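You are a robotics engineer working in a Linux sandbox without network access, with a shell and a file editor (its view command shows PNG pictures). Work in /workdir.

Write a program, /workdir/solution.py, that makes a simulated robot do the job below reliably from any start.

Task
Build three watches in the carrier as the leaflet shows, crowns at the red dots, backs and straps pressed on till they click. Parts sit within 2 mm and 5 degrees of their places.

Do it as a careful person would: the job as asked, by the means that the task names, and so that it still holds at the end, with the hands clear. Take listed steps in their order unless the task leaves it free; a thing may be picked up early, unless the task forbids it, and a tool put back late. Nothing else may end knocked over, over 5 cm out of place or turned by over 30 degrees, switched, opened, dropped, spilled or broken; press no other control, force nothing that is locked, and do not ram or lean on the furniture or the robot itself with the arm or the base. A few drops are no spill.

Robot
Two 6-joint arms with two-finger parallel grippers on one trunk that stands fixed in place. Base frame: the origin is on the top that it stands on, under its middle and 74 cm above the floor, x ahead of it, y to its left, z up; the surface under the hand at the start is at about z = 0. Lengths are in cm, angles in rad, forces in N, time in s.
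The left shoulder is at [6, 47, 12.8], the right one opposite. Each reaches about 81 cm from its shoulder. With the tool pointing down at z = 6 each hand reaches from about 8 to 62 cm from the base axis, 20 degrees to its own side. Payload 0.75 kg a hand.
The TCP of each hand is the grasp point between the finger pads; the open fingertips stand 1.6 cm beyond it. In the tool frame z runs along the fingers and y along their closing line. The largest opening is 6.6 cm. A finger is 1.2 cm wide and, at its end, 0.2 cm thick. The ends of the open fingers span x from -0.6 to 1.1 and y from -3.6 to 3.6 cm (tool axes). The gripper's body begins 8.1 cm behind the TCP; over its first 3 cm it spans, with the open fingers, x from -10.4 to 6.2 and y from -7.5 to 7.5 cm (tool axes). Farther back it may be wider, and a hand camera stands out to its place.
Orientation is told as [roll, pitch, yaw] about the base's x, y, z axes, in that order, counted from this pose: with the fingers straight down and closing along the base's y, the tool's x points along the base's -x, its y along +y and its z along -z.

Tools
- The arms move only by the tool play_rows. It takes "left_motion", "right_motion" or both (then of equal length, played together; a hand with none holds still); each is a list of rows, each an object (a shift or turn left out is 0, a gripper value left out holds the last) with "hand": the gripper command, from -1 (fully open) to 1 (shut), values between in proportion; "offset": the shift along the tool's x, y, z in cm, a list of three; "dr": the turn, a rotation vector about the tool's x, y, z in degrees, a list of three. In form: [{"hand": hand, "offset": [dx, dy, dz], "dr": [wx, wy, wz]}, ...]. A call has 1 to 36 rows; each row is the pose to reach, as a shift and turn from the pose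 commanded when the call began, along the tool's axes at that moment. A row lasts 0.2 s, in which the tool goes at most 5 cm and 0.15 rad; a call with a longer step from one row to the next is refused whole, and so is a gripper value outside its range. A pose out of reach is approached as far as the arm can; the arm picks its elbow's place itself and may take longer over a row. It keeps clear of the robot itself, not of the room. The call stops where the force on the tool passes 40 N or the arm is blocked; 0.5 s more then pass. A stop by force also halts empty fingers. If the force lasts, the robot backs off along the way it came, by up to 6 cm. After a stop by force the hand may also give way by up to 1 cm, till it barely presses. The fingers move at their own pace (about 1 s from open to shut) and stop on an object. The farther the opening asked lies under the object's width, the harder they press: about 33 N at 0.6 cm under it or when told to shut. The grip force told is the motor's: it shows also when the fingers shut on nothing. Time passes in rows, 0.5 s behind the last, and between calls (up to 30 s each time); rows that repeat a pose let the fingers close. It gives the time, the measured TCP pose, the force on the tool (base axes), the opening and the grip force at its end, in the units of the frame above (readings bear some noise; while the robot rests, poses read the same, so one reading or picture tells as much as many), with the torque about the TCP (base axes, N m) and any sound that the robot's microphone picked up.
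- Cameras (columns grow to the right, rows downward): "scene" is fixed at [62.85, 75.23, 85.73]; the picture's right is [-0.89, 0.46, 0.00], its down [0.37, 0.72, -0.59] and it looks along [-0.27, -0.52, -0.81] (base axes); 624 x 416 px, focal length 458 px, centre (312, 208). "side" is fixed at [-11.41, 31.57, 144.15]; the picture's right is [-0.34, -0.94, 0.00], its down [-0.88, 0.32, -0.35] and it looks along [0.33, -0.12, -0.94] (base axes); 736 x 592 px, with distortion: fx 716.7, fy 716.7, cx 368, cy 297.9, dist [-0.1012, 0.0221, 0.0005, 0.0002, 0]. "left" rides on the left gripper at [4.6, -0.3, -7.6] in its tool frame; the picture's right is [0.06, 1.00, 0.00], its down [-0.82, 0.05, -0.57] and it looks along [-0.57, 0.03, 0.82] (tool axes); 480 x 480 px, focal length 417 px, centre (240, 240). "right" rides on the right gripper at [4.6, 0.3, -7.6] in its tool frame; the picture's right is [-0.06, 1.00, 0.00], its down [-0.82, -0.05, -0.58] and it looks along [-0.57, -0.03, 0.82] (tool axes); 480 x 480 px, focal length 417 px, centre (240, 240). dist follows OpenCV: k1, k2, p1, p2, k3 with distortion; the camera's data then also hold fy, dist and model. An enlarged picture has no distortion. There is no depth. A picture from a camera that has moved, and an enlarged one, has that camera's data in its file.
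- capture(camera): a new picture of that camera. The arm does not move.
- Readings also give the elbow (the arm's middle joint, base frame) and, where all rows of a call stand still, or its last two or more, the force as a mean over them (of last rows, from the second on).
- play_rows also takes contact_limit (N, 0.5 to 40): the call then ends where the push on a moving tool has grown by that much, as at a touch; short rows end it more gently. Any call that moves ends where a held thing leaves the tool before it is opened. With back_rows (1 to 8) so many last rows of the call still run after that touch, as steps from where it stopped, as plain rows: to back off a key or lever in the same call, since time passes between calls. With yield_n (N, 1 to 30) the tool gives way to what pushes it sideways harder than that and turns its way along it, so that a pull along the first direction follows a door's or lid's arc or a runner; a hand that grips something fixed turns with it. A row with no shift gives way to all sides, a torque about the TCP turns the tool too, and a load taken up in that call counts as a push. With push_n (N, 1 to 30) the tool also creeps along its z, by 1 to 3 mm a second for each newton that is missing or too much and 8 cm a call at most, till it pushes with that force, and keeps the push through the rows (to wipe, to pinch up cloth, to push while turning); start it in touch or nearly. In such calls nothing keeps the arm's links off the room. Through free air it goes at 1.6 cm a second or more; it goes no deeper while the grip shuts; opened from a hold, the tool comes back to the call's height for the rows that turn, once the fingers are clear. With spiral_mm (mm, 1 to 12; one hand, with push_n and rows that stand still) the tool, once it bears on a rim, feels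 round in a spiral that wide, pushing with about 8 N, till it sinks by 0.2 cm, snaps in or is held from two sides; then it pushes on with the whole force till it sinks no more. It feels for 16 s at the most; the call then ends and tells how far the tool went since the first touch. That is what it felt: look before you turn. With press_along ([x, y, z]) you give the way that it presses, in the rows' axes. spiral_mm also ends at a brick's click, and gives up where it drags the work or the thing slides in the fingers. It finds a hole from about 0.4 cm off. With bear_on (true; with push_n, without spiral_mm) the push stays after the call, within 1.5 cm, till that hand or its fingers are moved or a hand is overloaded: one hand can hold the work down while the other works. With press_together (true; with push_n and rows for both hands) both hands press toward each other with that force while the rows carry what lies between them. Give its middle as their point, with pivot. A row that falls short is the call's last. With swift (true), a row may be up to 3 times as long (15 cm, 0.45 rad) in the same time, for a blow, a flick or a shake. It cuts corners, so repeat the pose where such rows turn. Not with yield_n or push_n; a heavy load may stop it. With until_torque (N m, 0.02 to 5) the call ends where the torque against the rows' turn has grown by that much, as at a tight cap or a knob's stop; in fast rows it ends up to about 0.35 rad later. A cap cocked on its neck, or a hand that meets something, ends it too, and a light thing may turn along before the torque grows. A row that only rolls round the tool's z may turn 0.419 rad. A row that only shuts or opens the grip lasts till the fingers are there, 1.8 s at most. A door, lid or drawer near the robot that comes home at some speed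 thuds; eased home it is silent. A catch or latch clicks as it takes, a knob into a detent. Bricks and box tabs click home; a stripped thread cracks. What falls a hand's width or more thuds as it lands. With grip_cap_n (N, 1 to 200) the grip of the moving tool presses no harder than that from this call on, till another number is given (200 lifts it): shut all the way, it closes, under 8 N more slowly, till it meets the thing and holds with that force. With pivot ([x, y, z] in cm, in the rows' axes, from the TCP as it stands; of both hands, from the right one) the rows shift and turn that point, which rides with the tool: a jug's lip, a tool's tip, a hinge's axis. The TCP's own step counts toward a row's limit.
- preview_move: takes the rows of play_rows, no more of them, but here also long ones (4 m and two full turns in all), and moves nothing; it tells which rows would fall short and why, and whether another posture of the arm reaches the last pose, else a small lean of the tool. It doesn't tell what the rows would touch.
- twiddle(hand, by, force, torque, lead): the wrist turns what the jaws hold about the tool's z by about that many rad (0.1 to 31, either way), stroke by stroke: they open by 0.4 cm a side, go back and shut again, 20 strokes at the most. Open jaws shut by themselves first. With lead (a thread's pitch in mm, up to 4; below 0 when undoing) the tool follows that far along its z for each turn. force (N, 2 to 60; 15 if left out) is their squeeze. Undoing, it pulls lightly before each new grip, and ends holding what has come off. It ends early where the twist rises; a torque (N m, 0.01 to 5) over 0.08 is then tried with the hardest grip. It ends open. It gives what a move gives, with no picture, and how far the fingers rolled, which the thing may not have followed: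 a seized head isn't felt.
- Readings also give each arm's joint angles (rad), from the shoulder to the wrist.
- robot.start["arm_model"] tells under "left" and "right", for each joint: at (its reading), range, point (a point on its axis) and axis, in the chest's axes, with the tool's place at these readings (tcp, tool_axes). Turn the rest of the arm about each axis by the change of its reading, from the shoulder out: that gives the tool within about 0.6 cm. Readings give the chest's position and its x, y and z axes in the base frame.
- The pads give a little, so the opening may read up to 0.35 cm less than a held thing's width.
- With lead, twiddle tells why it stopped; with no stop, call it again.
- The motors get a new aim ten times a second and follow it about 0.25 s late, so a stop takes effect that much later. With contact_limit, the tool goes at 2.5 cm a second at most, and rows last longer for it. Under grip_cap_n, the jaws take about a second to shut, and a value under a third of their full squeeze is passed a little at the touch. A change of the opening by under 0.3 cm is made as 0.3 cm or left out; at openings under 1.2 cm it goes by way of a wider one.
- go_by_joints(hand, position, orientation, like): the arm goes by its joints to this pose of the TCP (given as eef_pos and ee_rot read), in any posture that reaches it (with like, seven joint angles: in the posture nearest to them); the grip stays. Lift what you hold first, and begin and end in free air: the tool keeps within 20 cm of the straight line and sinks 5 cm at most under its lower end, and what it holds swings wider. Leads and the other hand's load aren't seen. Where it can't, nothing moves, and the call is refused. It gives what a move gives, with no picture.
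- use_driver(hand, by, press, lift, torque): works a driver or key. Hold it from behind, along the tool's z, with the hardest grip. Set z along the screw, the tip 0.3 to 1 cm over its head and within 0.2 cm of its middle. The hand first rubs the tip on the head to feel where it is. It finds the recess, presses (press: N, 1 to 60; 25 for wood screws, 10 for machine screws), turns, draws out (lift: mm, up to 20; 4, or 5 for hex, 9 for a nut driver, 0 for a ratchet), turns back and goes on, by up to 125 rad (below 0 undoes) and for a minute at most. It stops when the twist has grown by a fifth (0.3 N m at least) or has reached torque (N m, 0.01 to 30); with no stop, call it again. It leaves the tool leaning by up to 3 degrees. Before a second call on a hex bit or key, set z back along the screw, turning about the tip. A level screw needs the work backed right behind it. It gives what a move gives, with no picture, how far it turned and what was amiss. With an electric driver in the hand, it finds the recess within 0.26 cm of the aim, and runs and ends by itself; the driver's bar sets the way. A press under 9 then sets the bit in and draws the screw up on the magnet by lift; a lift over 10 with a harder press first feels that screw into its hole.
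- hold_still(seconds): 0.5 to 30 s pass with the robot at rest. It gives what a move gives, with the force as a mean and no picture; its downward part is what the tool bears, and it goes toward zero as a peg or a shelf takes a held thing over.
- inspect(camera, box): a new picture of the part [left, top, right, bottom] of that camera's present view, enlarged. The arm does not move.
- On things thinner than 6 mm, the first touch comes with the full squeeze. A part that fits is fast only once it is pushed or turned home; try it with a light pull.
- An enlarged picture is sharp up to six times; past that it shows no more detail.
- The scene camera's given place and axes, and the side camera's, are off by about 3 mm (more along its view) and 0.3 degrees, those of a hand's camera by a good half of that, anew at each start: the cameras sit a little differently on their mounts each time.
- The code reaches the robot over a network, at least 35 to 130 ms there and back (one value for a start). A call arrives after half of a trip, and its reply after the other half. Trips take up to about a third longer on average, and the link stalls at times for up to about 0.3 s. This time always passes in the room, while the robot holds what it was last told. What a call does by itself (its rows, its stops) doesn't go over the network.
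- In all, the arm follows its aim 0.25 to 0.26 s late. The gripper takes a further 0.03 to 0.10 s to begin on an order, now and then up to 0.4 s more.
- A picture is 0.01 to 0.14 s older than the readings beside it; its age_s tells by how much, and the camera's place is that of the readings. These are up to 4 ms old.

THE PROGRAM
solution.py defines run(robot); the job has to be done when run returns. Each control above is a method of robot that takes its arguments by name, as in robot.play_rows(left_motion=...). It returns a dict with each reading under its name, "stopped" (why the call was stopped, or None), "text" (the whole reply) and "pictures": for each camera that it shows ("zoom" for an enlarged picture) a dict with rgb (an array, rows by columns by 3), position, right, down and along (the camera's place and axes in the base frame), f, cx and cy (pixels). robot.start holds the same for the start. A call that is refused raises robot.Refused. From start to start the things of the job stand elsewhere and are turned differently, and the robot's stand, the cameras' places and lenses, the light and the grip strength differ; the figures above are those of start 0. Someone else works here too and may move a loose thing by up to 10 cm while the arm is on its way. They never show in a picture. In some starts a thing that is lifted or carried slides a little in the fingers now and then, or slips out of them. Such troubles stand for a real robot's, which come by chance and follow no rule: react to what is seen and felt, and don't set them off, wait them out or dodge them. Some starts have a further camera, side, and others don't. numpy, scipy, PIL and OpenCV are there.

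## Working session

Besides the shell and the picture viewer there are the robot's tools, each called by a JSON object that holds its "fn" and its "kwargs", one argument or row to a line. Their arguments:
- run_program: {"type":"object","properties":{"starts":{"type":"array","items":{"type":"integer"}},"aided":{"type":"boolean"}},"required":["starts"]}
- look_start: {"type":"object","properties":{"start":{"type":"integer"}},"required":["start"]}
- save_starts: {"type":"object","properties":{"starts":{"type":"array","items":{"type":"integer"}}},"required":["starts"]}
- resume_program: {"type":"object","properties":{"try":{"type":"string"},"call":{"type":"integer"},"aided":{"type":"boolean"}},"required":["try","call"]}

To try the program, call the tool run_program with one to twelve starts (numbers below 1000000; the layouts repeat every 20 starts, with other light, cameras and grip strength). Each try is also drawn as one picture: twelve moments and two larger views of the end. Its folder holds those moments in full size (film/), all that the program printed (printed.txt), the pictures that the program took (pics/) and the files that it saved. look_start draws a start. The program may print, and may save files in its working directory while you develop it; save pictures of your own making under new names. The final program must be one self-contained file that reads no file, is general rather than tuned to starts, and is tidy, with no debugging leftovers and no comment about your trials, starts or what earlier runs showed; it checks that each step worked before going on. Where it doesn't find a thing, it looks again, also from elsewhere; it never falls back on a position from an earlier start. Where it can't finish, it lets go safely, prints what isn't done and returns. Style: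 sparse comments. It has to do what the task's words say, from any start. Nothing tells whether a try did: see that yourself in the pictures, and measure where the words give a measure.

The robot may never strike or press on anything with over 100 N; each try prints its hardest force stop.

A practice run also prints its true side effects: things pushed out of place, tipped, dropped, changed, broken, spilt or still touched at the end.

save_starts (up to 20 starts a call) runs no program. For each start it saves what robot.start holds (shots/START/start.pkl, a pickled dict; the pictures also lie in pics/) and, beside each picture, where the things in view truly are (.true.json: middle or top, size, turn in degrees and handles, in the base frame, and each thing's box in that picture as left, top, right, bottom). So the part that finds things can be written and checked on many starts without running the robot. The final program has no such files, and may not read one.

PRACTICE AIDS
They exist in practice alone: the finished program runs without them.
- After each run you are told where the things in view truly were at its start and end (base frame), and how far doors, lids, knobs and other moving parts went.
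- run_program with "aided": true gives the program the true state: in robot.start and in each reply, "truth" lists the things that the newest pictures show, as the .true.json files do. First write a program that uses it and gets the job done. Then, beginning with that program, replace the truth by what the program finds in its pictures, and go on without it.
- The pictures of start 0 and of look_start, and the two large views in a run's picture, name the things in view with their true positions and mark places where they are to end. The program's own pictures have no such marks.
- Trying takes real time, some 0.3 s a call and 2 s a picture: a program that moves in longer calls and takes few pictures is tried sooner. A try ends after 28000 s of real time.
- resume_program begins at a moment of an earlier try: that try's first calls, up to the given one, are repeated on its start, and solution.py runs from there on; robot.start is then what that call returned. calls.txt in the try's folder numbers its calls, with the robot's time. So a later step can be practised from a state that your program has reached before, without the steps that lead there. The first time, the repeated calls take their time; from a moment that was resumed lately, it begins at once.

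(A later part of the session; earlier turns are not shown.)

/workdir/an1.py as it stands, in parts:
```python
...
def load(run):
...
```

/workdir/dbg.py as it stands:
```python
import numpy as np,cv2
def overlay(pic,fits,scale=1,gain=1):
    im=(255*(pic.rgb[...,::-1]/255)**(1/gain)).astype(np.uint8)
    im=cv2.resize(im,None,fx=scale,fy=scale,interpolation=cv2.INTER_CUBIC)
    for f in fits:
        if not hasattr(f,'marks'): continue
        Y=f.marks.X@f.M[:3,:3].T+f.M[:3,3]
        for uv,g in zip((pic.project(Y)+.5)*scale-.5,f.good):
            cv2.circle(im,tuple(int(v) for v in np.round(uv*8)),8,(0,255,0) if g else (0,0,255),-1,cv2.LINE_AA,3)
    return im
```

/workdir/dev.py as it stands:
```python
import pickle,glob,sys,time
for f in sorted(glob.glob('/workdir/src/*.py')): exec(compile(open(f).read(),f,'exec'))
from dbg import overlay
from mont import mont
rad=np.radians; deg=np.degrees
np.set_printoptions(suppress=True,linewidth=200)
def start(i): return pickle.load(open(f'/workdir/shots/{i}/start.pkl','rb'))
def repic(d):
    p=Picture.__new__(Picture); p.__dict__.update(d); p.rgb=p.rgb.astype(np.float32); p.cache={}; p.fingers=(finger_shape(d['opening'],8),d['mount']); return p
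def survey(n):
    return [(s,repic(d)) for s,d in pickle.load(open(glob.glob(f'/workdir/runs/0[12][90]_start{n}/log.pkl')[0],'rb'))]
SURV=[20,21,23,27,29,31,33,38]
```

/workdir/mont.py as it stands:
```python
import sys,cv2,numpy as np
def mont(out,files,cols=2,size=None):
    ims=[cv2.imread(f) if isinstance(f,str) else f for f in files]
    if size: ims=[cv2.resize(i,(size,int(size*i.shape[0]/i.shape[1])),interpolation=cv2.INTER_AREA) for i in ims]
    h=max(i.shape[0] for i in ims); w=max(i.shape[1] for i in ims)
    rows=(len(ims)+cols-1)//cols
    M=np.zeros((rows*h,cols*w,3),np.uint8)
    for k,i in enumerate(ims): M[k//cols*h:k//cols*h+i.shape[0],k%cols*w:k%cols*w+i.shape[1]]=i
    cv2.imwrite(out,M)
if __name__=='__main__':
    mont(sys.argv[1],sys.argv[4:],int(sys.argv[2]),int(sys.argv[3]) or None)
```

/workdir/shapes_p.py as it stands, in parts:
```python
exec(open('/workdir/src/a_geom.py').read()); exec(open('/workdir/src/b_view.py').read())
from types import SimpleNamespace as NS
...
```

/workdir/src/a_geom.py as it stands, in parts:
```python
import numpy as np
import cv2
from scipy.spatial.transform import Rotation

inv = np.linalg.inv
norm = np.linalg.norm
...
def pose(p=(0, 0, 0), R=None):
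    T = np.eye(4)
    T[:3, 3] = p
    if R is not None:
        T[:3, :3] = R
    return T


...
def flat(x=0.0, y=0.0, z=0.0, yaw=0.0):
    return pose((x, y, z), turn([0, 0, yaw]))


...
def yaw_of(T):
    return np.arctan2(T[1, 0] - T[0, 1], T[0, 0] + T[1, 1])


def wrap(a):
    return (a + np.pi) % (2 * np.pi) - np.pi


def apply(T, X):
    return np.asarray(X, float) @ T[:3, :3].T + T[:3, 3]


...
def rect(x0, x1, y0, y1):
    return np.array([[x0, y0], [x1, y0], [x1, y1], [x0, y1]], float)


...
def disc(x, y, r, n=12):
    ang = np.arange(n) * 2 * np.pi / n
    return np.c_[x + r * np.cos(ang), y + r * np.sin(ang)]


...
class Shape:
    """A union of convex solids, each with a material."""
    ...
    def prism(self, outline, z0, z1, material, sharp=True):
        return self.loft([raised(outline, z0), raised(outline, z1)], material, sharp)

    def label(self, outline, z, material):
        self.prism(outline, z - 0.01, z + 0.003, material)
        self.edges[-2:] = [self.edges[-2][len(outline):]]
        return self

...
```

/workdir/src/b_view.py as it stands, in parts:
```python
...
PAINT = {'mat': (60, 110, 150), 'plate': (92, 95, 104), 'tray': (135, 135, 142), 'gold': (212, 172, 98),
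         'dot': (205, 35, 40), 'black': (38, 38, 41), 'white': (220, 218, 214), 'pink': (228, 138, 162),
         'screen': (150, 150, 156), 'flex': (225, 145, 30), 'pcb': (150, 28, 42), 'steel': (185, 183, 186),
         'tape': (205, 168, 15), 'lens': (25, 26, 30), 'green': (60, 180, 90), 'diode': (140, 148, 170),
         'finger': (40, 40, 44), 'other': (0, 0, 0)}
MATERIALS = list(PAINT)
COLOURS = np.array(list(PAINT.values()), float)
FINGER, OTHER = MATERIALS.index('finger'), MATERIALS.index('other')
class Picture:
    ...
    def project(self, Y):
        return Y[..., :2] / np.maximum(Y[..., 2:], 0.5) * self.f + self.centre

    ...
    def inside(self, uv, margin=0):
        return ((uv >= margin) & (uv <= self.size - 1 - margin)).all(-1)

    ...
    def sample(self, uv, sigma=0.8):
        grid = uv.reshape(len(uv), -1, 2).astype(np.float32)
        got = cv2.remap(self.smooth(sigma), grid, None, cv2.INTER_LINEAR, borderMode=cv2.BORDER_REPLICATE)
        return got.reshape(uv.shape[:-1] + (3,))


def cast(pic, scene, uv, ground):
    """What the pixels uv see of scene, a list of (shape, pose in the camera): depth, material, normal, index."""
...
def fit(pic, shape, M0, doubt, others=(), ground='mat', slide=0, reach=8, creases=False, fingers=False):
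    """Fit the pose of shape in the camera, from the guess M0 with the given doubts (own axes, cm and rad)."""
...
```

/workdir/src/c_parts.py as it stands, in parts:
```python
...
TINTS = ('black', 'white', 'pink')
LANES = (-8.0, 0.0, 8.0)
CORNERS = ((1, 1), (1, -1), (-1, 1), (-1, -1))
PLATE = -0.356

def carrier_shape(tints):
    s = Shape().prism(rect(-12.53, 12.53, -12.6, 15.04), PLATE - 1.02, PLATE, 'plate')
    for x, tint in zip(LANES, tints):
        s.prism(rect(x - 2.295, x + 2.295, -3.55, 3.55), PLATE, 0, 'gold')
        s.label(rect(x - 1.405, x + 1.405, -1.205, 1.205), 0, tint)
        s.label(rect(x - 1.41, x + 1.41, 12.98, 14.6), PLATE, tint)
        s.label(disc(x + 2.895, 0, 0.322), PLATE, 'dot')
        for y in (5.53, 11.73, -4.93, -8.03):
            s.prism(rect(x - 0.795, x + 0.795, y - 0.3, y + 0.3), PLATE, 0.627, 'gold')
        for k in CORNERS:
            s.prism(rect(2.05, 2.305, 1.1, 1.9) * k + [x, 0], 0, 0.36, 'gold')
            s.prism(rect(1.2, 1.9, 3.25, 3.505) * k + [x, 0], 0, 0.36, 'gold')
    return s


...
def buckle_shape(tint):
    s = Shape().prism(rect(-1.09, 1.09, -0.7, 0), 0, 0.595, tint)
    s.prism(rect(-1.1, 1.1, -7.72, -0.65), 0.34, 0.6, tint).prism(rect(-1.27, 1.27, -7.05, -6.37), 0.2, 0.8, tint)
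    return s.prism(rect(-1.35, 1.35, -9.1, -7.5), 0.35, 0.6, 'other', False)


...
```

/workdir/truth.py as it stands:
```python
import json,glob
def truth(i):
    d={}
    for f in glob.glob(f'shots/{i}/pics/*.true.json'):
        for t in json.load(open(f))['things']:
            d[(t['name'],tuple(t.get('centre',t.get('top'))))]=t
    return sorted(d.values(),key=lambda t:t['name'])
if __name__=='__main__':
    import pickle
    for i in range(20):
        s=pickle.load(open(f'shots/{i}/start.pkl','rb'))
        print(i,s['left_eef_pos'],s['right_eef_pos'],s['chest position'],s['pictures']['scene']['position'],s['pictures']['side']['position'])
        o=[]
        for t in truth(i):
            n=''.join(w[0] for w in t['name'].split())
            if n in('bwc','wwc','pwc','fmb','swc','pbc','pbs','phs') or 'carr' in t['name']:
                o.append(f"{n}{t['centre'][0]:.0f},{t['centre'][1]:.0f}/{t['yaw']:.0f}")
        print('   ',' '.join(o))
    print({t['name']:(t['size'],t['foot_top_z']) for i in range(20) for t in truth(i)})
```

```bash
cd /workdir && python - <<'E'
from dev import *
from truth import truth
C=pickle.load(open('carriers.pkl','rb'))
for i in range(20):
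    x,y,a=C[i]; T=flat(x,y,1.4,rad(a)); N=apply(T,[[k,0,0] for k in(-8,0,8)])[:,:2]
    d=lambda p,s:np.round(norm(np.array(p)[...,:2]-[6,47*s],axis=-1)).astype(int)
    tr=truth(i); L=[t['centre'] for t in tr if 'board' in t['name'] or 'cell' in t['name']]; Rr=[t['centre'] for t in tr if 'strap' in t['name'] or 'back' in t['name']]; Cs=[t['centre'] for t in tr if 'case' in t['name']]
    print(i,np.round(C[i]),'nestL',d(N,1),'R',d(N,-1),'| Ltray',d(L,1).min(),d(L,1).max(),'fromR',d(L,-1).min(),'| Rtray',d(Rr,-1).min(),d(Rr,-1).max(),'fromL',d(Rr,1).min(),'| cases',d(Cs,1))
s=start(0); print({k:(v if k not in('rgb',) else 0) for k,v in s['pictures']['left'].items()})
E
cat shots/0/pics/000_scene.true.json | head -c 2500
```

```text
0 [ 35.  10. -90.] nestL [41 47 54] R [71 64 57] | Ltray 36 48 fromR 85 | Rtray 25 47 fromL 62 | cases [32 25 34]
1 [ 34. -10. -90.] nestL [57 64 71] R [53 47 41] | Ltray 43 58 fromR 68 | Rtray 21 39 fromL 86 | cases [40 19 31]
2 [ 34.   0. -90.] nestL [48 55 62] R [62 55 48] | Ltray 38 49 fromR 81 | Rtray 17 36 fromL 75 | cases [31 39 21]
3 [ 34.  -9. -90.] nestL [56 63 70] R [54 48 41] | Ltray 42 58 fromR 66 | Rtray 18 38 fromL 83 | cases [35 25 53]
4 [ 35.  -0. -90.] nestL [49 56 63] R [62 55 48] | Ltray 35 50 fromR 76 | Rtray 25 46 fromL 74 | cases [29 19 36]
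5 [ 30.   0. -90.] nestL [46 53 60] R [60 53 46] | Ltray 31 46 fromR 73 | Rtray 17 35 fromL 74 | cases [25 21 33]
6 [ 34.   0. -90.] nestL [48 55 62] R [62 55 49] | Ltray 37 52 fromR 75 | Rtray 22 39 fromL 72 | cases [22 23 33]
7 [ 25.  10. -90.] nestL [35 42 49] R [68 60 53] | Ltray 26 35 fromR 88 | Rtray 25 48 fromL 61 | cases [17 52 16]
8 [ 36.  -5. -90.] nestL [53 60 67] R [58 51 45] | Ltray 41 55 fromR 71 | Rtray 24 41 fromL 79 | cases [26 43 33]
9 [ 35.   0. -90.] nestL [49 55 62] R [62 55 49] | Ltray 38 50 fromR 77 | Rtray 20 42 fromL 76 | cases [56 24 38]
10 [ 35.  -0. -90.] nestL [49 56 63] R [62 55 48] | Ltray 38 52 fromR 77 | Rtray 23 45 fromL 72 | cases [24 28 36]
11 [ 25.   0. -90.] nestL [43 51 58] R [58 51 43] | Ltray 27 41 fromR 73 | Rtray 17 36 fromL 70 | cases [25 29 30]
12 [ 30.   6. -90.] nestL [41 48 55] R [65 58 51] | Ltray 32 45 fromR 77 | Rtray 22 43 fromL 70 | cases [29 21 22]
13 [ 35. -10. -90.] nestL [57 64 71] R [54 47 41] | Ltray 41 55 fromR 66 | Rtray 20 39 fromL 85 | cases [31 22 50]
14 [ 26.   6. -90.] nestL [38 45 52] R [65 57 50] | Ltray 26 40 fromR 75 | Rtray 22 44 fromL 66 | cases [22 19 24]
15 [ 35. -10. -90.] nestL [57 64 72] R [53 47 41] | Ltray 42 55 fromR 67 | Rtray 18 34 fromL 84 | cases [27 28 41]
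16 [ 35.   0. -90.] nestL [49 55 62] R [62 55 49] | Ltray 37 47 fromR 78 | Rtray 22 44 fromL 73 | cases [26 17 36]
17 [ 35.   0. -90.] nestL [48 55 62] R [63 56 49] | Ltray 40 52 fromR 75 | Rtray 23 45 fromL 76 | cases [33 29 25]
18 [ 35.  -0. -90.] nestL [49 56 63] R [62 55 48] | Ltray 33 45 fromR 76 | Rtray 22 44 fromL 74 | cases [17 38 52]
19 [ 30.   0. -92.] nestL [46 53 60] R [60 53 46] | Ltray 34 47 fromR 77 | Rtray 23 40 fromL 77 | cases [33 23 25]
{'position': array([24.13, 20.43, 39.43]), 'right': array([-0.0593,  0.9982,  0.0077]), 'down': array([0.8201, 0.0442, 0.5704]), 'along': array([ 0.569 ,  0.0401, -0.8213]), 'f': 417.3, 'cx': 240.0, 'cy': 240.0, 'age_s': 0.078, 'rgb': 0}
{"time_s": 0.0, "things": [{"name": "black watch case", "centre": [32.7, 29.3, 0.5], "size": [4.2, 6.3, 1.0], "yaw": -119.0, "tilt": 0, "foot_top_z": [0.0, 1.1], "box": [322, 226, 351, 243]}, {"name": "framed main board", "centre": [49.9, 45.0, 1.5], "size": [3.2, 3.9, 0.4], "yaw": -85.0, "tilt": 0, "foot_top_z": [1.3, 1.7], "box": [286, 317, 311, 338]}, {"name": "silver watch cell", "centre": [42.3, 44.3, 1.5], "size": [2.1, 2.5, 0.4], "yaw": -85.0, "tilt": 0, "foot_top_z": [1.3, 1.7], "box": [323, 300, 339, 315]}, {"name": "white watch case", "centre": [37.7, 59.0, 0.5], "size": [4.2, 6.3, 1.0], "yaw": 56.0, "tilt": 0, "foot_top_z": [0.0, 1.1], "box": [374, 352, 410, 377]}, {"name": "framed main board", "centre": [50.6, 37.5, 1.5], "size": [3.2, 3.9, 0.4], "yaw": -85.0, "tilt": 0, "foot_top_z": [1.3, 1.7], "box": [267, 288, 290, 307]}, {"name": "silver watch cell", "centre": [43.0, 36.8, 1.5], "size": [2.1, 2.5, 0.4], "yaw": -85.0, "tilt": 0, "foot_top_z": [1.3, 1.7], "box": [303, 272, 318, 286]}, {"name": "pink watch case", "centre": [30.7, 43.9, 0.5], "size": [4.2, 6.3, 1.0], "yaw":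 101.0, "tilt": 0, "foot_top_z": [0.0, 1.1], "box": [363, 268, 396, 297]}, {"name": "framed main board", "centre": [51.3, 30.1, 1.5], "size": [3.2, 3.9, 0.4], "yaw": -85.0, "tilt": 0, "foot_top_z": [1.3, 1.7], "box": [249, 260, 271, 279]}, {"name": "silver watch cell", "centre": [43.7, 29.4, 1.5], "size": [2.1, 2.5, 0.4], "yaw": -85.0, "tilt": 0, "foot_top_z": [1.3, 1.7], "box": [284, 246, 299, 259]}, {"name": "black back cover", "centre": [19.3, -26.0, 1.6], "size": [3.8, 4.5, 0.6], "yaw": -111.0, "tilt": 0, "foot_top_z": [1.3, 1.9], "box": [275, 69, 286, 77]}, {"name": "black buckle strap", "centre": [31.0, -29.7, 1.4], "size": [2.7, 9.1, 0.8], "yaw": -111.0, "tilt": 0, "foot_top_z": [1.0, 1.8], "box": [225, 73, 257, 82]}, {"name": "black holed strap", "centre": [30.6, -34.5, 1.3], "size": [2.2, 11.9, 0.6], "yaw": -111.0, "tilt": 0, "foot_top_z": [1.0, 1.6], "box": [216, 64, 257, 72]}, {"name": "white back cover", "centre": [24.6, -12.0, 1.6], "size": [3.8, 4.5, 0.6], "yaw": -111.0, "tilt": 0, "foot_top_z": [1.3, 1.9], "box": [279, 102, 297, 113]}, {"name": "white buckle strap", "centre": [37.4, -12.5, 1.4], "size": [2.7, 9.1, 0.8], "yaw": -111.0, "tilt": 0, "foot_top_z": [1.0, 1.8], "box": [226, 117, 261, 127]}, {"name": "white holed strap", "centre": [37.1, -17.3, 1.3], "size": [2.2, 11.9, 0.6], "yaw": -111.0, "tilt": 0, "foot_top_z": [1.0, 1.6], "box": [216, 105, 260, 1
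```

```bash
cd /workdir && python - <<'E'
s=open('src/a_geom.py').read()
s=s.replace("import numpy as np\nimport cv2\n","from functools import lru_cache\n\nimport cv2\nimport numpy as np\n")
open('src/a_geom.py','w').write(s)
s=open('src/b_view.py').read()
s=s.replace("'other': (0, 0, 0)}","'other': (205, 205, 210)}")
open('src/b_view.py','w').write(s)
s=open('src/c_parts.py').read()
s=s.replace("""    return s.prism(rect(-1.35, 1.35, -9.1, -7.5), 0.35, 0.6, 'other', False)
""","""    for x in (-1.25, 0, 1.25):
        s.prism(rect(x - 0.1, x + 0.1, -9.0, -7.5), 0.37, 0.57, 'other', False)
    return s.prism(rect(-1.25, 1.25, -9.1, -8.9), 0.37, 0.57, 'other', False)
""")
s=s.replace('''def carrier_shape(tints):
    s = Shape().prism(rect(-12.53, 12.53, -12.6, 15.04), PLATE - 1.02, PLATE, 'plate')
    for x, tint in zip(LANES, tints):
        s.prism(rect(x - 2.295, x + 2.295, -3.55, 3.55), PLATE, 0, 'gold')
        s.label(rect(x - 1.405, x + 1.405, -1.205, 1.205), 0, tint)
        s.label(rect(x - 1.41, x + 1.41, 12.98, 14.6), PLATE, tint)
        s.label(disc(x + 2.895, 0, 0.322), PLATE, 'dot')
        for y in (5.53, 11.73, -4.93, -8.03):
            s.prism(rect(x - 0.795, x + 0.795, y - 0.3, y + 0.3), PLATE, 0.627, 'gold')
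        for k in CORNERS:
            s.prism(rect(2.05, 2.305, 1.1, 1.9) * k + [x, 0], 0, 0.36, 'gold')
            s.prism(rect(1.2, 1.9, 3.25, 3.505) * k + [x, 0], 0, 0.36, 'gold')
    return s
''','''def nest_shape(tint, x=0.0, s=None):
    s = (s or Shape()).prism(rect(x - 2.295, x + 2.295, -3.55, 3.55), PLATE, 0, 'gold')
    s.label(rect(x - 1.405, x + 1.405, -1.205, 1.205), 0, tint).label(disc(x + 2.895, 0, 0.322), PLATE, 'dot')
    for y in (5.53, -4.93, -8.03):
        s.prism(rect(x - 0.795, x + 0.795, y - 0.3, y + 0.3), PLATE, 0.627, 'gold')
    for k in CORNERS:
        s.prism(rect(2.05, 2.305, 1.1, 1.9) * k + [x, 0], 0, 0.36, 'gold')
        s.prism(rect(1.2, 1.9, 3.25, 3.505) * k + [x, 0], 0, 0.36, 'gold')
    return s


def carrier_shape(tints):
    s = Shape().prism(rect(-12.53, 12.53, -12.6, 15.04), PLATE - 1.02, PLATE, 'plate')
    for x, tint in zip(LANES, tints):
        nest_shape(tint, x, s).prism(rect(x - 0.795, x + 0.795, 11.43, 12.03), PLATE, 0.627, 'gold')
        s.label(rect(x - 1.41, x + 1.41, 12.98, 14.6), PLATE, tint)
    return s
''')
s+='''

@lru_cache(None)
def shape_of(kind, tint=None):
    return {'carrier': carrier_shape, 'nest': nest_shape, 'case': case_shape, 'board': board_shape, 'cell': cell_shape,
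            'back': back_shape, 'buckle': buckle_shape, 'holed': holed_shape}[kind](tint)
'''
open('src/c_parts.py','w').write(s)
E
cat > src/c_search.py <<'E'


# ---------------------------------------------------------------- finding things in a picture

GRAIN = 4.0
SLANT = np.radians(38)


def tints_of(kind):
    return (None,) if kind in ('board', 'cell') else TINTS


@lru_cache(None)
def bounds(kind):
    corners = np.vstack([solid[2] for solid in shape_of(kind, tints_of(kind)[-1]).solids])
    return np.array([corners.min(0), corners.max(0)])


@lru_cache(None)
def pattern(kind, yaw):
    """The materials that a map of the ground shows round a thing's middle; -1 where it is not."""
    half = int(norm(np.ptp(bounds(kind), axis=0)) / 2 * GRAIN) + 4
    k = np.arange(-2 * half - 0.5, 2 * half + 1) / (2 * GRAIN)
    grid = np.stack(np.meshgrid(k, k, [0.0], indexing='ij'), -1).reshape(-1, 3)
    along = np.array([np.sin(SLANT), 0, -np.cos(SLANT)])
    pic = Picture({'rgb': np.zeros((1, 1, 3)), 'f': 1e3, 'cx': 0, 'cy': 0, 'position': -100 * along,
                   'right': [0, 1, 0], 'down': np.cross(along, [0, 1, 0]), 'along': along})
    M = inv(pic.told) @ flat(yaw=yaw) @ pose(-bounds(kind).mean(0))
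    uv = pic.project(apply(inv(pic.told), grid))
    _, material, _, owner = cast(pic, [(shape_of(kind, tints_of(kind)[-1]), M)], uv, 'mat')
    return np.where(owner < 0, -1, material).reshape(len(k), len(k))


def ground_map(pic, z):
    """The picture laid flat at height z, with the hidden parts filled in smoothly, and the map's pose."""
    height = pic.eye[2, 3] - z
    corner = flat(*pic.eye[:2, 3], z, np.arctan2(pic.eye[1, 2], pic.eye[0, 2])) @ pose((-1, -0.95 * height, 0))
    grid = np.stack(np.meshgrid(np.arange(0, 1.75 * height, 1 / GRAIN), np.arange(0, 1.9 * height, 1 / GRAIN), [0.0],
                                indexing='ij'), -1)[:, :, 0]
    uv = pic.project(apply(inv(pic.eye) @ corner, grid))
    seen = pic.inside(uv) & (cast(pic, pic.blocked, uv.reshape(-1, 2), 'mat')[3] < 0).reshape(uv.shape[:2])
    seen = cv2.erode(seen.astype(np.float32), np.ones((3, 3)))[..., None]
    image = pic.sample(uv, round(float(np.clip(0.3 * pic.f / (1.3 * height * GRAIN), 0.7, 2.5)), 1)) * seen
    fill = cv2.GaussianBlur(image, (0, 0), 6) / (cv2.GaussianBlur(seen, (0, 0), 6)[..., None] + 1e-4)
    return image + fill * (1 - seen), seen[..., 0], corner


def candidates(pic, kind, ground, z, most=7):
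    """The tints and poses at which the colours of a thing standing at height z correlate best with the picture."""
    middle = bounds(kind).mean(0)
    image, seen, corner = ground_map(pic, z + middle[2])
    planes = [np.ascontiguousarray(image[..., c]) - 128 for c in range(3)]
    square = sum(p * p for p in planes)
    count = 60 if np.ptp(bounds(kind)[:, 1]) > 8 else 30
    yaws = np.arange(count // 2 if kind == 'back' else count) * 2 * np.pi / count
    scores = []
    for yaw in yaws:
        material = pattern(kind, yaw)
        size = (len(material) // 2,) * 2
        weight = cv2.dilate((material >= 0).astype(np.float32), disc_kernel(4))
        weight = cv2.resize(weight, size, interpolation=cv2.INTER_AREA)
        weight /= weight.sum()
        variance = cv2.filter2D(square, -1, weight) - sum(cv2.filter2D(p, -1, weight) ** 2 for p in planes)
        spread = np.sqrt(np.maximum(variance, 0) + 60)
        for tint in tints_of(kind):
            colours = np.vstack([COLOURS, PAINT[ground]]).astype(np.float32)
            colours[MATERIALS.index('pink')] = PAINT[tint or 'pink']
            wanted = cv2.resize(colours[material], size, interpolation=cv2.INTER_AREA)
            wanted -= (wanted * weight[..., None]).sum((0, 1))
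            wanted *= weight[..., None] / np.sqrt((wanted ** 2 * weight[..., None]).sum())
            scores.append(sum(cv2.filter2D(p, -1, wanted[..., c]) for c, p in enumerate(planes)) / spread)
    scores = np.array(scores) * (cv2.blur(seen, (9, 9)) > 0.3)
    best = scores.max(0)
    peaks = np.argwhere((best == cv2.dilate(best, disc_kernel(6))) & (best > 0.35))
    for i, j in sorted(peaks, key=lambda at: -best[at[0], at[1]])[:most]:
        yaw, tint = divmod(scores[:, i, j].argmax(), len(tints_of(kind)))
        yield tints_of(kind)[tint], corner @ flat(i / GRAIN, j / GRAIN, 0, yaws[yaw]), best[i, j]


def disc_kernel(r):
    return cv2.getStructuringElement(cv2.MORPH_ELLIPSE, (2 * r + 1, 2 * r + 1))


def colours_on(pic, scene, ground='mat'):
    """The median colour that the picture shows for each material of scene[0], and for what lies round it."""
    shape, M = scene[0]
    box = pic.project(apply(M, np.vstack([solid[2] for solid in shape.solids])))
    uv = np.stack(np.meshgrid(*np.linspace(box.min(0) - 8, box.max(0) + 8, 50).T), -1).reshape(-1, 2)
    uv = uv[pic.inside(uv)]
    _, material, _, owner = cast(pic, scene, uv, ground)
    rgb = pic.sample(uv)
    found = {name: rgb[(material == k) & (owner == 0)] for k, name in enumerate(MATERIALS)}
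    found['round'] = rgb[owner < 0]
    return {name: np.median(values, 0) for name, values in found.items() if len(values) > 5}


def tint_of(colour, around):
    if colour[0] > 1.16 * colour[1] + 10:
        return 'pink'
    return 'white' if colour.sum() > around.sum() else 'black'


def detect(pic, kind, ground, z):
    """The things of a kind that the picture shows, each as (tint, pose, number of matching marks)."""
    found = []
    middle = pose(bounds(kind).mean(0))
    for tint, at, score in candidates(pic, kind, ground, z):
        if any(norm((T @ middle - at)[:2, 3]) < 2 for _, T, _ in found):
            continue
        shape = shape_of(kind, tint)
        fits = [fit(pic, shape, inv(pic.eye) @ at @ flat(yaw=yaw) @ inv(middle), [1, 1, 1, 0.05, 0.05, 0.15],
                    pic.blocked, ground, slide=5, reach=8) for yaw in (0, np.pi)[:1 if kind == 'back' else 2]]
        best = max(fits, key=lambda f: f.count * f.share ** 2)
        colours = colours_on(pic, [(shape, best.M)] + pic.blocked)
        if DEBUG: DEBUG(kind, tint, score, best, colours, pic)
        if best.share < 0.7 or best.count < 12:
            continue
        if tint and not (tint in colours and tint_of(colours[tint], colours['round']) == tint):
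            continue
        found.append((tint, pic.eye @ best.M, best.count))
    return found
DEBUG=None
E
sed -i 's/p.fingers=(finger_shape(d\[.opening.\],8),d\[.mount.\])/p.blocked=[(finger_shape(d["opening"],8),d["mount"])]/' dev.py
cat > td.py <<'E'
from dev import *
import dev
from truth import truth
NAMES={'case':'watch case','board':'main board','cell':'watch cell','back':'back cover','buckle':'buckle','holed':'holed'}
GZ={'nest':('plate',1.4),'case':('mat',0),'board':('tray',1.3),'cell':('tray',1.3),'back':('tray',1.3),'buckle':('tray',1),'holed':('tray',1)}
kinds=sys.argv[1].split(','); ns=[int(a) for a in sys.argv[2:]] or SURV
for kind in kinds:
  rows=[]; ims=[]; t0=time.time(); npic=0
  for n in ns:
    tr=[t for t in truth(n-20) if NAMES.get(kind,'zzz') in t['name']]
    if kind=='nest':
        x,y,a=pickle.load(open('carriers.pkl','rb'))[n-20]; tr=[dict(name=t,centre=apply(flat(x,y,1.4,rad(a)),[k,-1,0]),yaw=a) for k,t in zip(LANES,TINTS)]
    got=set()
    for v,(s,p) in enumerate(survey(n)):
        if (s=='left')!=(kind in('case','board','cell')) and kind!='nest': continue
        npic+=1; fs=[]
        def dbg(kind,tint,score,f,col,pic):
            T=pic.eye@f.M@pose(bounds(kind).mean(0)); ok=False; 
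            for k,t in enumerate(tr):
                dy=wrap((yaw_of(T)-rad(t['yaw']))*(2 if kind=='back' else 1))
                if norm(T[:2,3]-t['centre'][:2])<4.5 and abs(dy)<.25 and (tint is None or tint in t['name']): ok=True; 
                else: continue
                if f.share>=.7 and f.count>=12: got.add(k)
            rows.append((ok,score,f.share,f.count,n,v,tint,np.round(T[:3,3],1),{k:np.round(c).astype(int).tolist() for k,c in col.items() if k in(tint,'round')})); fs.append(f)
        dev.DEBUG=dbg
        detect(p,kind,*GZ[kind])
    print(n,kind,'found',len(got),'of',len(tr))
  print(kind,'s/pic',(time.time()-t0)/npic)
  print(' true:',' '.join(f'{r[1]:.2f}/{r[2]:.2f}/{r[3]}' for r in sorted(rows,key=lambda r:r[2])[:] if r[0])[:500])
  for r in sorted([r for r in rows if not r[0]],key=lambda r:-r[2])[:7]: print(' false',np.round(r[1:4],2),*r[4:])
E
python td.py case,board 20 21 23
```

```text
20 case found 3 of 3
21 case found 3 of 3
23 case found 3 of 3
case s/pic 1.68687071119036
 true: 0.51/0.65/42 0.60/0.70/64 0.81/0.76/67 0.64/0.83/40 0.69/0.86/64 0.72/0.88/81 0.82/0.93/85 0.72/0.96/94 0.82/0.98/85 0.87/0.98/100 0.72/0.98/51 0.82/1.00/80 0.75/1.00/58 0.59/1.00/72
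 false [ 0.43  0.61 19.  ] 21 4 white [-18.5  14.7   0.9] {'white': [235, 219, 226], 'round': [155, 149, 154]}
 false [ 0.42  0.57 17.  ] 20 4 white [-4.  -9.9  0.4] {'white': [105, 105, 107], 'round': [73, 77, 83]}
 false [ 0.48  0.57 26.  ] 21 3 black [35.  -4.6  0.9] {'black': [138, 132, 120], 'round': [135, 131, 134]}
 false [ 0.48  0.56 19.  ] 20 3 black [ 33.8 -17.4   0.6] {'black': [138, 139, 137], 'round': [187, 184, 184]}
 false [ 0.45  0.53 31.  ] 20 2 black [36.7 60.   0.4] {'black': [32, 62, 81], 'round': [32, 68, 90]}
 false [ 0.45  0.53 20.  ] 21 0 black [ 39.9 -10.1   0.7] {'black': [115, 108, 108], 'round': [129, 126, 130]}
 false [ 0.45  0.52 14.  ] 23 2 white [48.9 28.3  0.8] {'white': [149, 151, 155], 'round': [64, 96, 120]}
20 board found 2 of 3
21 board found 2 of 3
23 board found 2 of 3
board s/pic 0.6998168627421061
 true: 0.64/0.52/13 0.74/0.65/26 0.65/0.67/14 0.72/0.68/23 0.72/0.69/11 0.62/0.71/24 0.63/0.71/15 0.79/0.72/34 0.71/0.74/25 0.66/0.74/20 0.61/0.74/26 0.64/0.76/13 0.73/0.82/36
 false [ 0.62  0.88 15.  ] 21 1 None [51.4 17.4  1.9] {'round': [154, 146, 148]}
 false [0.72 0.78 7.  ] 20 3 None [ 35.1 -24.9   1.7] {'round': [235, 218, 225]}
 false [0.53 0.7  7.  ] 20 6 None [37.3 97.2  1.6] {'round': [117, 124, 120]}
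 false [ 0.61  0.69 11.  ] 23 0 None [61.6  3.   1.6] {'round': [220, 212, 200]}
 false [ 0.73  0.67 30.  ] 20 5 None [51.3 30.3  1.4] {'round': [131, 133, 134]}
 false [0.55 0.67 8.  ] 21 3 None [37.  -3.3  1.5] {'round': [249, 214, 142]}
 false [0.59 0.64 9.  ] 20 0 None [65.1  6.7  1.6] {'round': [119, 122, 111]}
```

```bash
cd /workdir && python - <<'E'
s=open('src/c_search.py').read()
a=s.index('def colours_on'); b=s.index('def tint_of')
s=s[:a]+'''def compare(pic, scene, ground):
    """How well the picture correlates with scene[0], and its median colour on each material and round the thing."""
    shape, M = scene[0]
    Y = apply(M, np.vstack([solid[2] for solid in shape.solids]))
    box, margin = pic.project(Y), 0.7 * pic.f / max(Y[:, 2].mean(), 5)
    low, high = np.maximum(box.min(0) - margin, 0), np.minimum(box.max(0) + margin, pic.size - 1)
    if (high - low).min() < 8:
        return 0.0, {}
    pitch = max(0.7, np.sqrt(np.prod(high - low) / 6000))
    uv = np.stack(np.meshgrid(*(np.arange(a, b, pitch) for a, b in zip(low, high))), -1)
    _, material, normal, owner = (a.reshape(uv.shape[:2] + a.shape[1:])
                                  for a in cast(pic, scene, uv.reshape(-1, 2), ground))
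    near = cv2.dilate((owner == 0).astype(np.uint8), disc_kernel(int(margin / pitch) + 1)) > 0
    near &= cv2.dilate((material == FINGER).astype(np.uint8), disc_kernel(2)) == 0
    if (near & (owner == 0)).sum() < 30:
        return 0.0, {}
    rgb = pic.sample(uv)
    wanted = cv2.GaussianBlur(COLOURS[material] * (0.8 + 0.2 * normal @ M[:3, 2:3]), (0, 0), 1.2 / pitch)
    a, b = rgb[near] - rgb[near].mean(0), wanted[near] - wanted[near].mean(0)
    found = {name: rgb[near & (material == k) & (owner == 0)] for k, name in enumerate(MATERIALS)}
    found['round'] = rgb[near & (owner != 0)]
    return ((a * b).sum() / (norm(a) * norm(b) + 1e-6),
            {name: np.median(values, 0) for name, values in found.items() if len(values) > 5})


'''+s[b:]
s=s.replace('''        best = max(fits, key=lambda f: f.count * f.share ** 2)
        colours = colours_on(pic, [(shape, best.M)] + pic.blocked)
''','''        for f in fits:
            f.likeness, f.colours = compare(pic, [(shape, f.M)] + pic.blocked, ground)
        best = max(fits, key=lambda f: f.likeness)
        colours = best.colours
''')
s=s.replace("if best.share < 0.7 or best.count < 12:","if best.share < 0.5 or best.count < 10 or best.likeness < 0.7:")
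open('src/c_search.py','w').write(s)
s=open('td.py').read()
s=s.replace("if f.share>=.7 and f.count>=12: got.add(k)","if f.share>=.5 and f.count>=10 and f.likeness>.7: got.add(k)")
s=s.replace("rows.append((ok,score,f.share,","rows.append((ok,f.share,f.likeness,")
s=s.replace("; fs.append(f)\n","; fs.append(f)\n            c=pic.project(apply(f.M,bounds(kind).mean(0))); R=int(norm(np.ptp(bounds(kind),axis=0))*.7*pic.f/f.M[2,3]); rows[-1]+=(cv2.resize(cv2.getRectSubPix(pic.rgb,(2*R,2*R),tuple(map(float,c)))[::-1,::-1,::-1].astype(np.uint8),(150,150),interpolation=cv2.INTER_CUBIC),)\n")
s=s.replace("*r[4:])","*r[4:-1])")
s+="""  T=sorted([r for r in rows if r[0]],key=lambda r:r[2])[:10]; F=sorted([r for r in rows if not r[0]],key=lambda r:-r[2])[:10]
  for r in T+F: cv2.putText(r[-1],f'{r[2]:.2f} {r[1]:.2f} {r[3]} {r[4]}:{r[5]}',(2,12),0,.42,(0,255,0) if r[0] else (0,0,255),1)
  mont(f'v/{kind}.png',[r[-1] for r in T+F],10)
"""
s=s.replace("    print(n,kind,'found',len(got),'of',len(tr))","    print(n,len(got),'/',len(tr),end='; ')").replace("[:7]","[:0]").replace("[:500]","[:0]")
open('td.py','w').write(s)
E
(python td.py case,board,cell,nest > o1.txt &  python td.py back,buckle,holed > o2.txt; wait); cat o1.txt o2.txt; python mont.py v/a.png 1 0 v/case.png v/board.png v/cell.png v/nest.png;  python mont.py v/b.png 1 0 v/back.png v/buckle.png v/holed.png
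```

```text
20 3 / 3; 21 3 / 3; 23 3 / 3; 27 3 / 3; 29 3 / 3; 31 3 / 3; 33 3 / 3; 38 3 / 3; case s/pic 2.0761022056852068
 true: 
20 3 / 3; 21 2 / 3; 23 1 / 3; 27 1 / 3; 29 3 / 3; 31 2 / 3; 33 3 / 3; 38 2 / 3; board s/pic 0.8226390268121447
 true: 
20 3 / 3; 21 3 / 3; 23 2 / 3; 27 3 / 3; 29 3 / 3; 31 3 / 3; 33 3 / 3; 38 3 / 3; cell s/pic 0.45779834049088614
 true: 
20 3 / 3; 21 3 / 3; 23 2 / 3; 27 3 / 3; 29 3 / 3; 31 3 / 3; 33 3 / 3; 38 3 / 3; nest s/pic 1.8651109635829926
 true: 
20 1 / 3; 21 1 / 3; 23 2 / 3; 27 2 / 3; 29 1 / 3; 31 1 / 3; 33 2 / 3; 38 2 / 3; back s/pic 0.7483029166857401
 true: 
20 1 / 2; 21 1 / 2; 23 1 / 2; 27 0 / 2; 29 1 / 2; 31 1 / 2; 33 2 / 2; 38 0 / 2; buckle s/pic 2.837151159842809
 true: 
20 1 / 2; 21 1 / 2; 23 1 / 2; 27 1 / 2; 29 1 / 2; 31 1 / 2; 33 2 / 2; 38 0 / 2; holed s/pic 2.0168119072914124
 true: 
```

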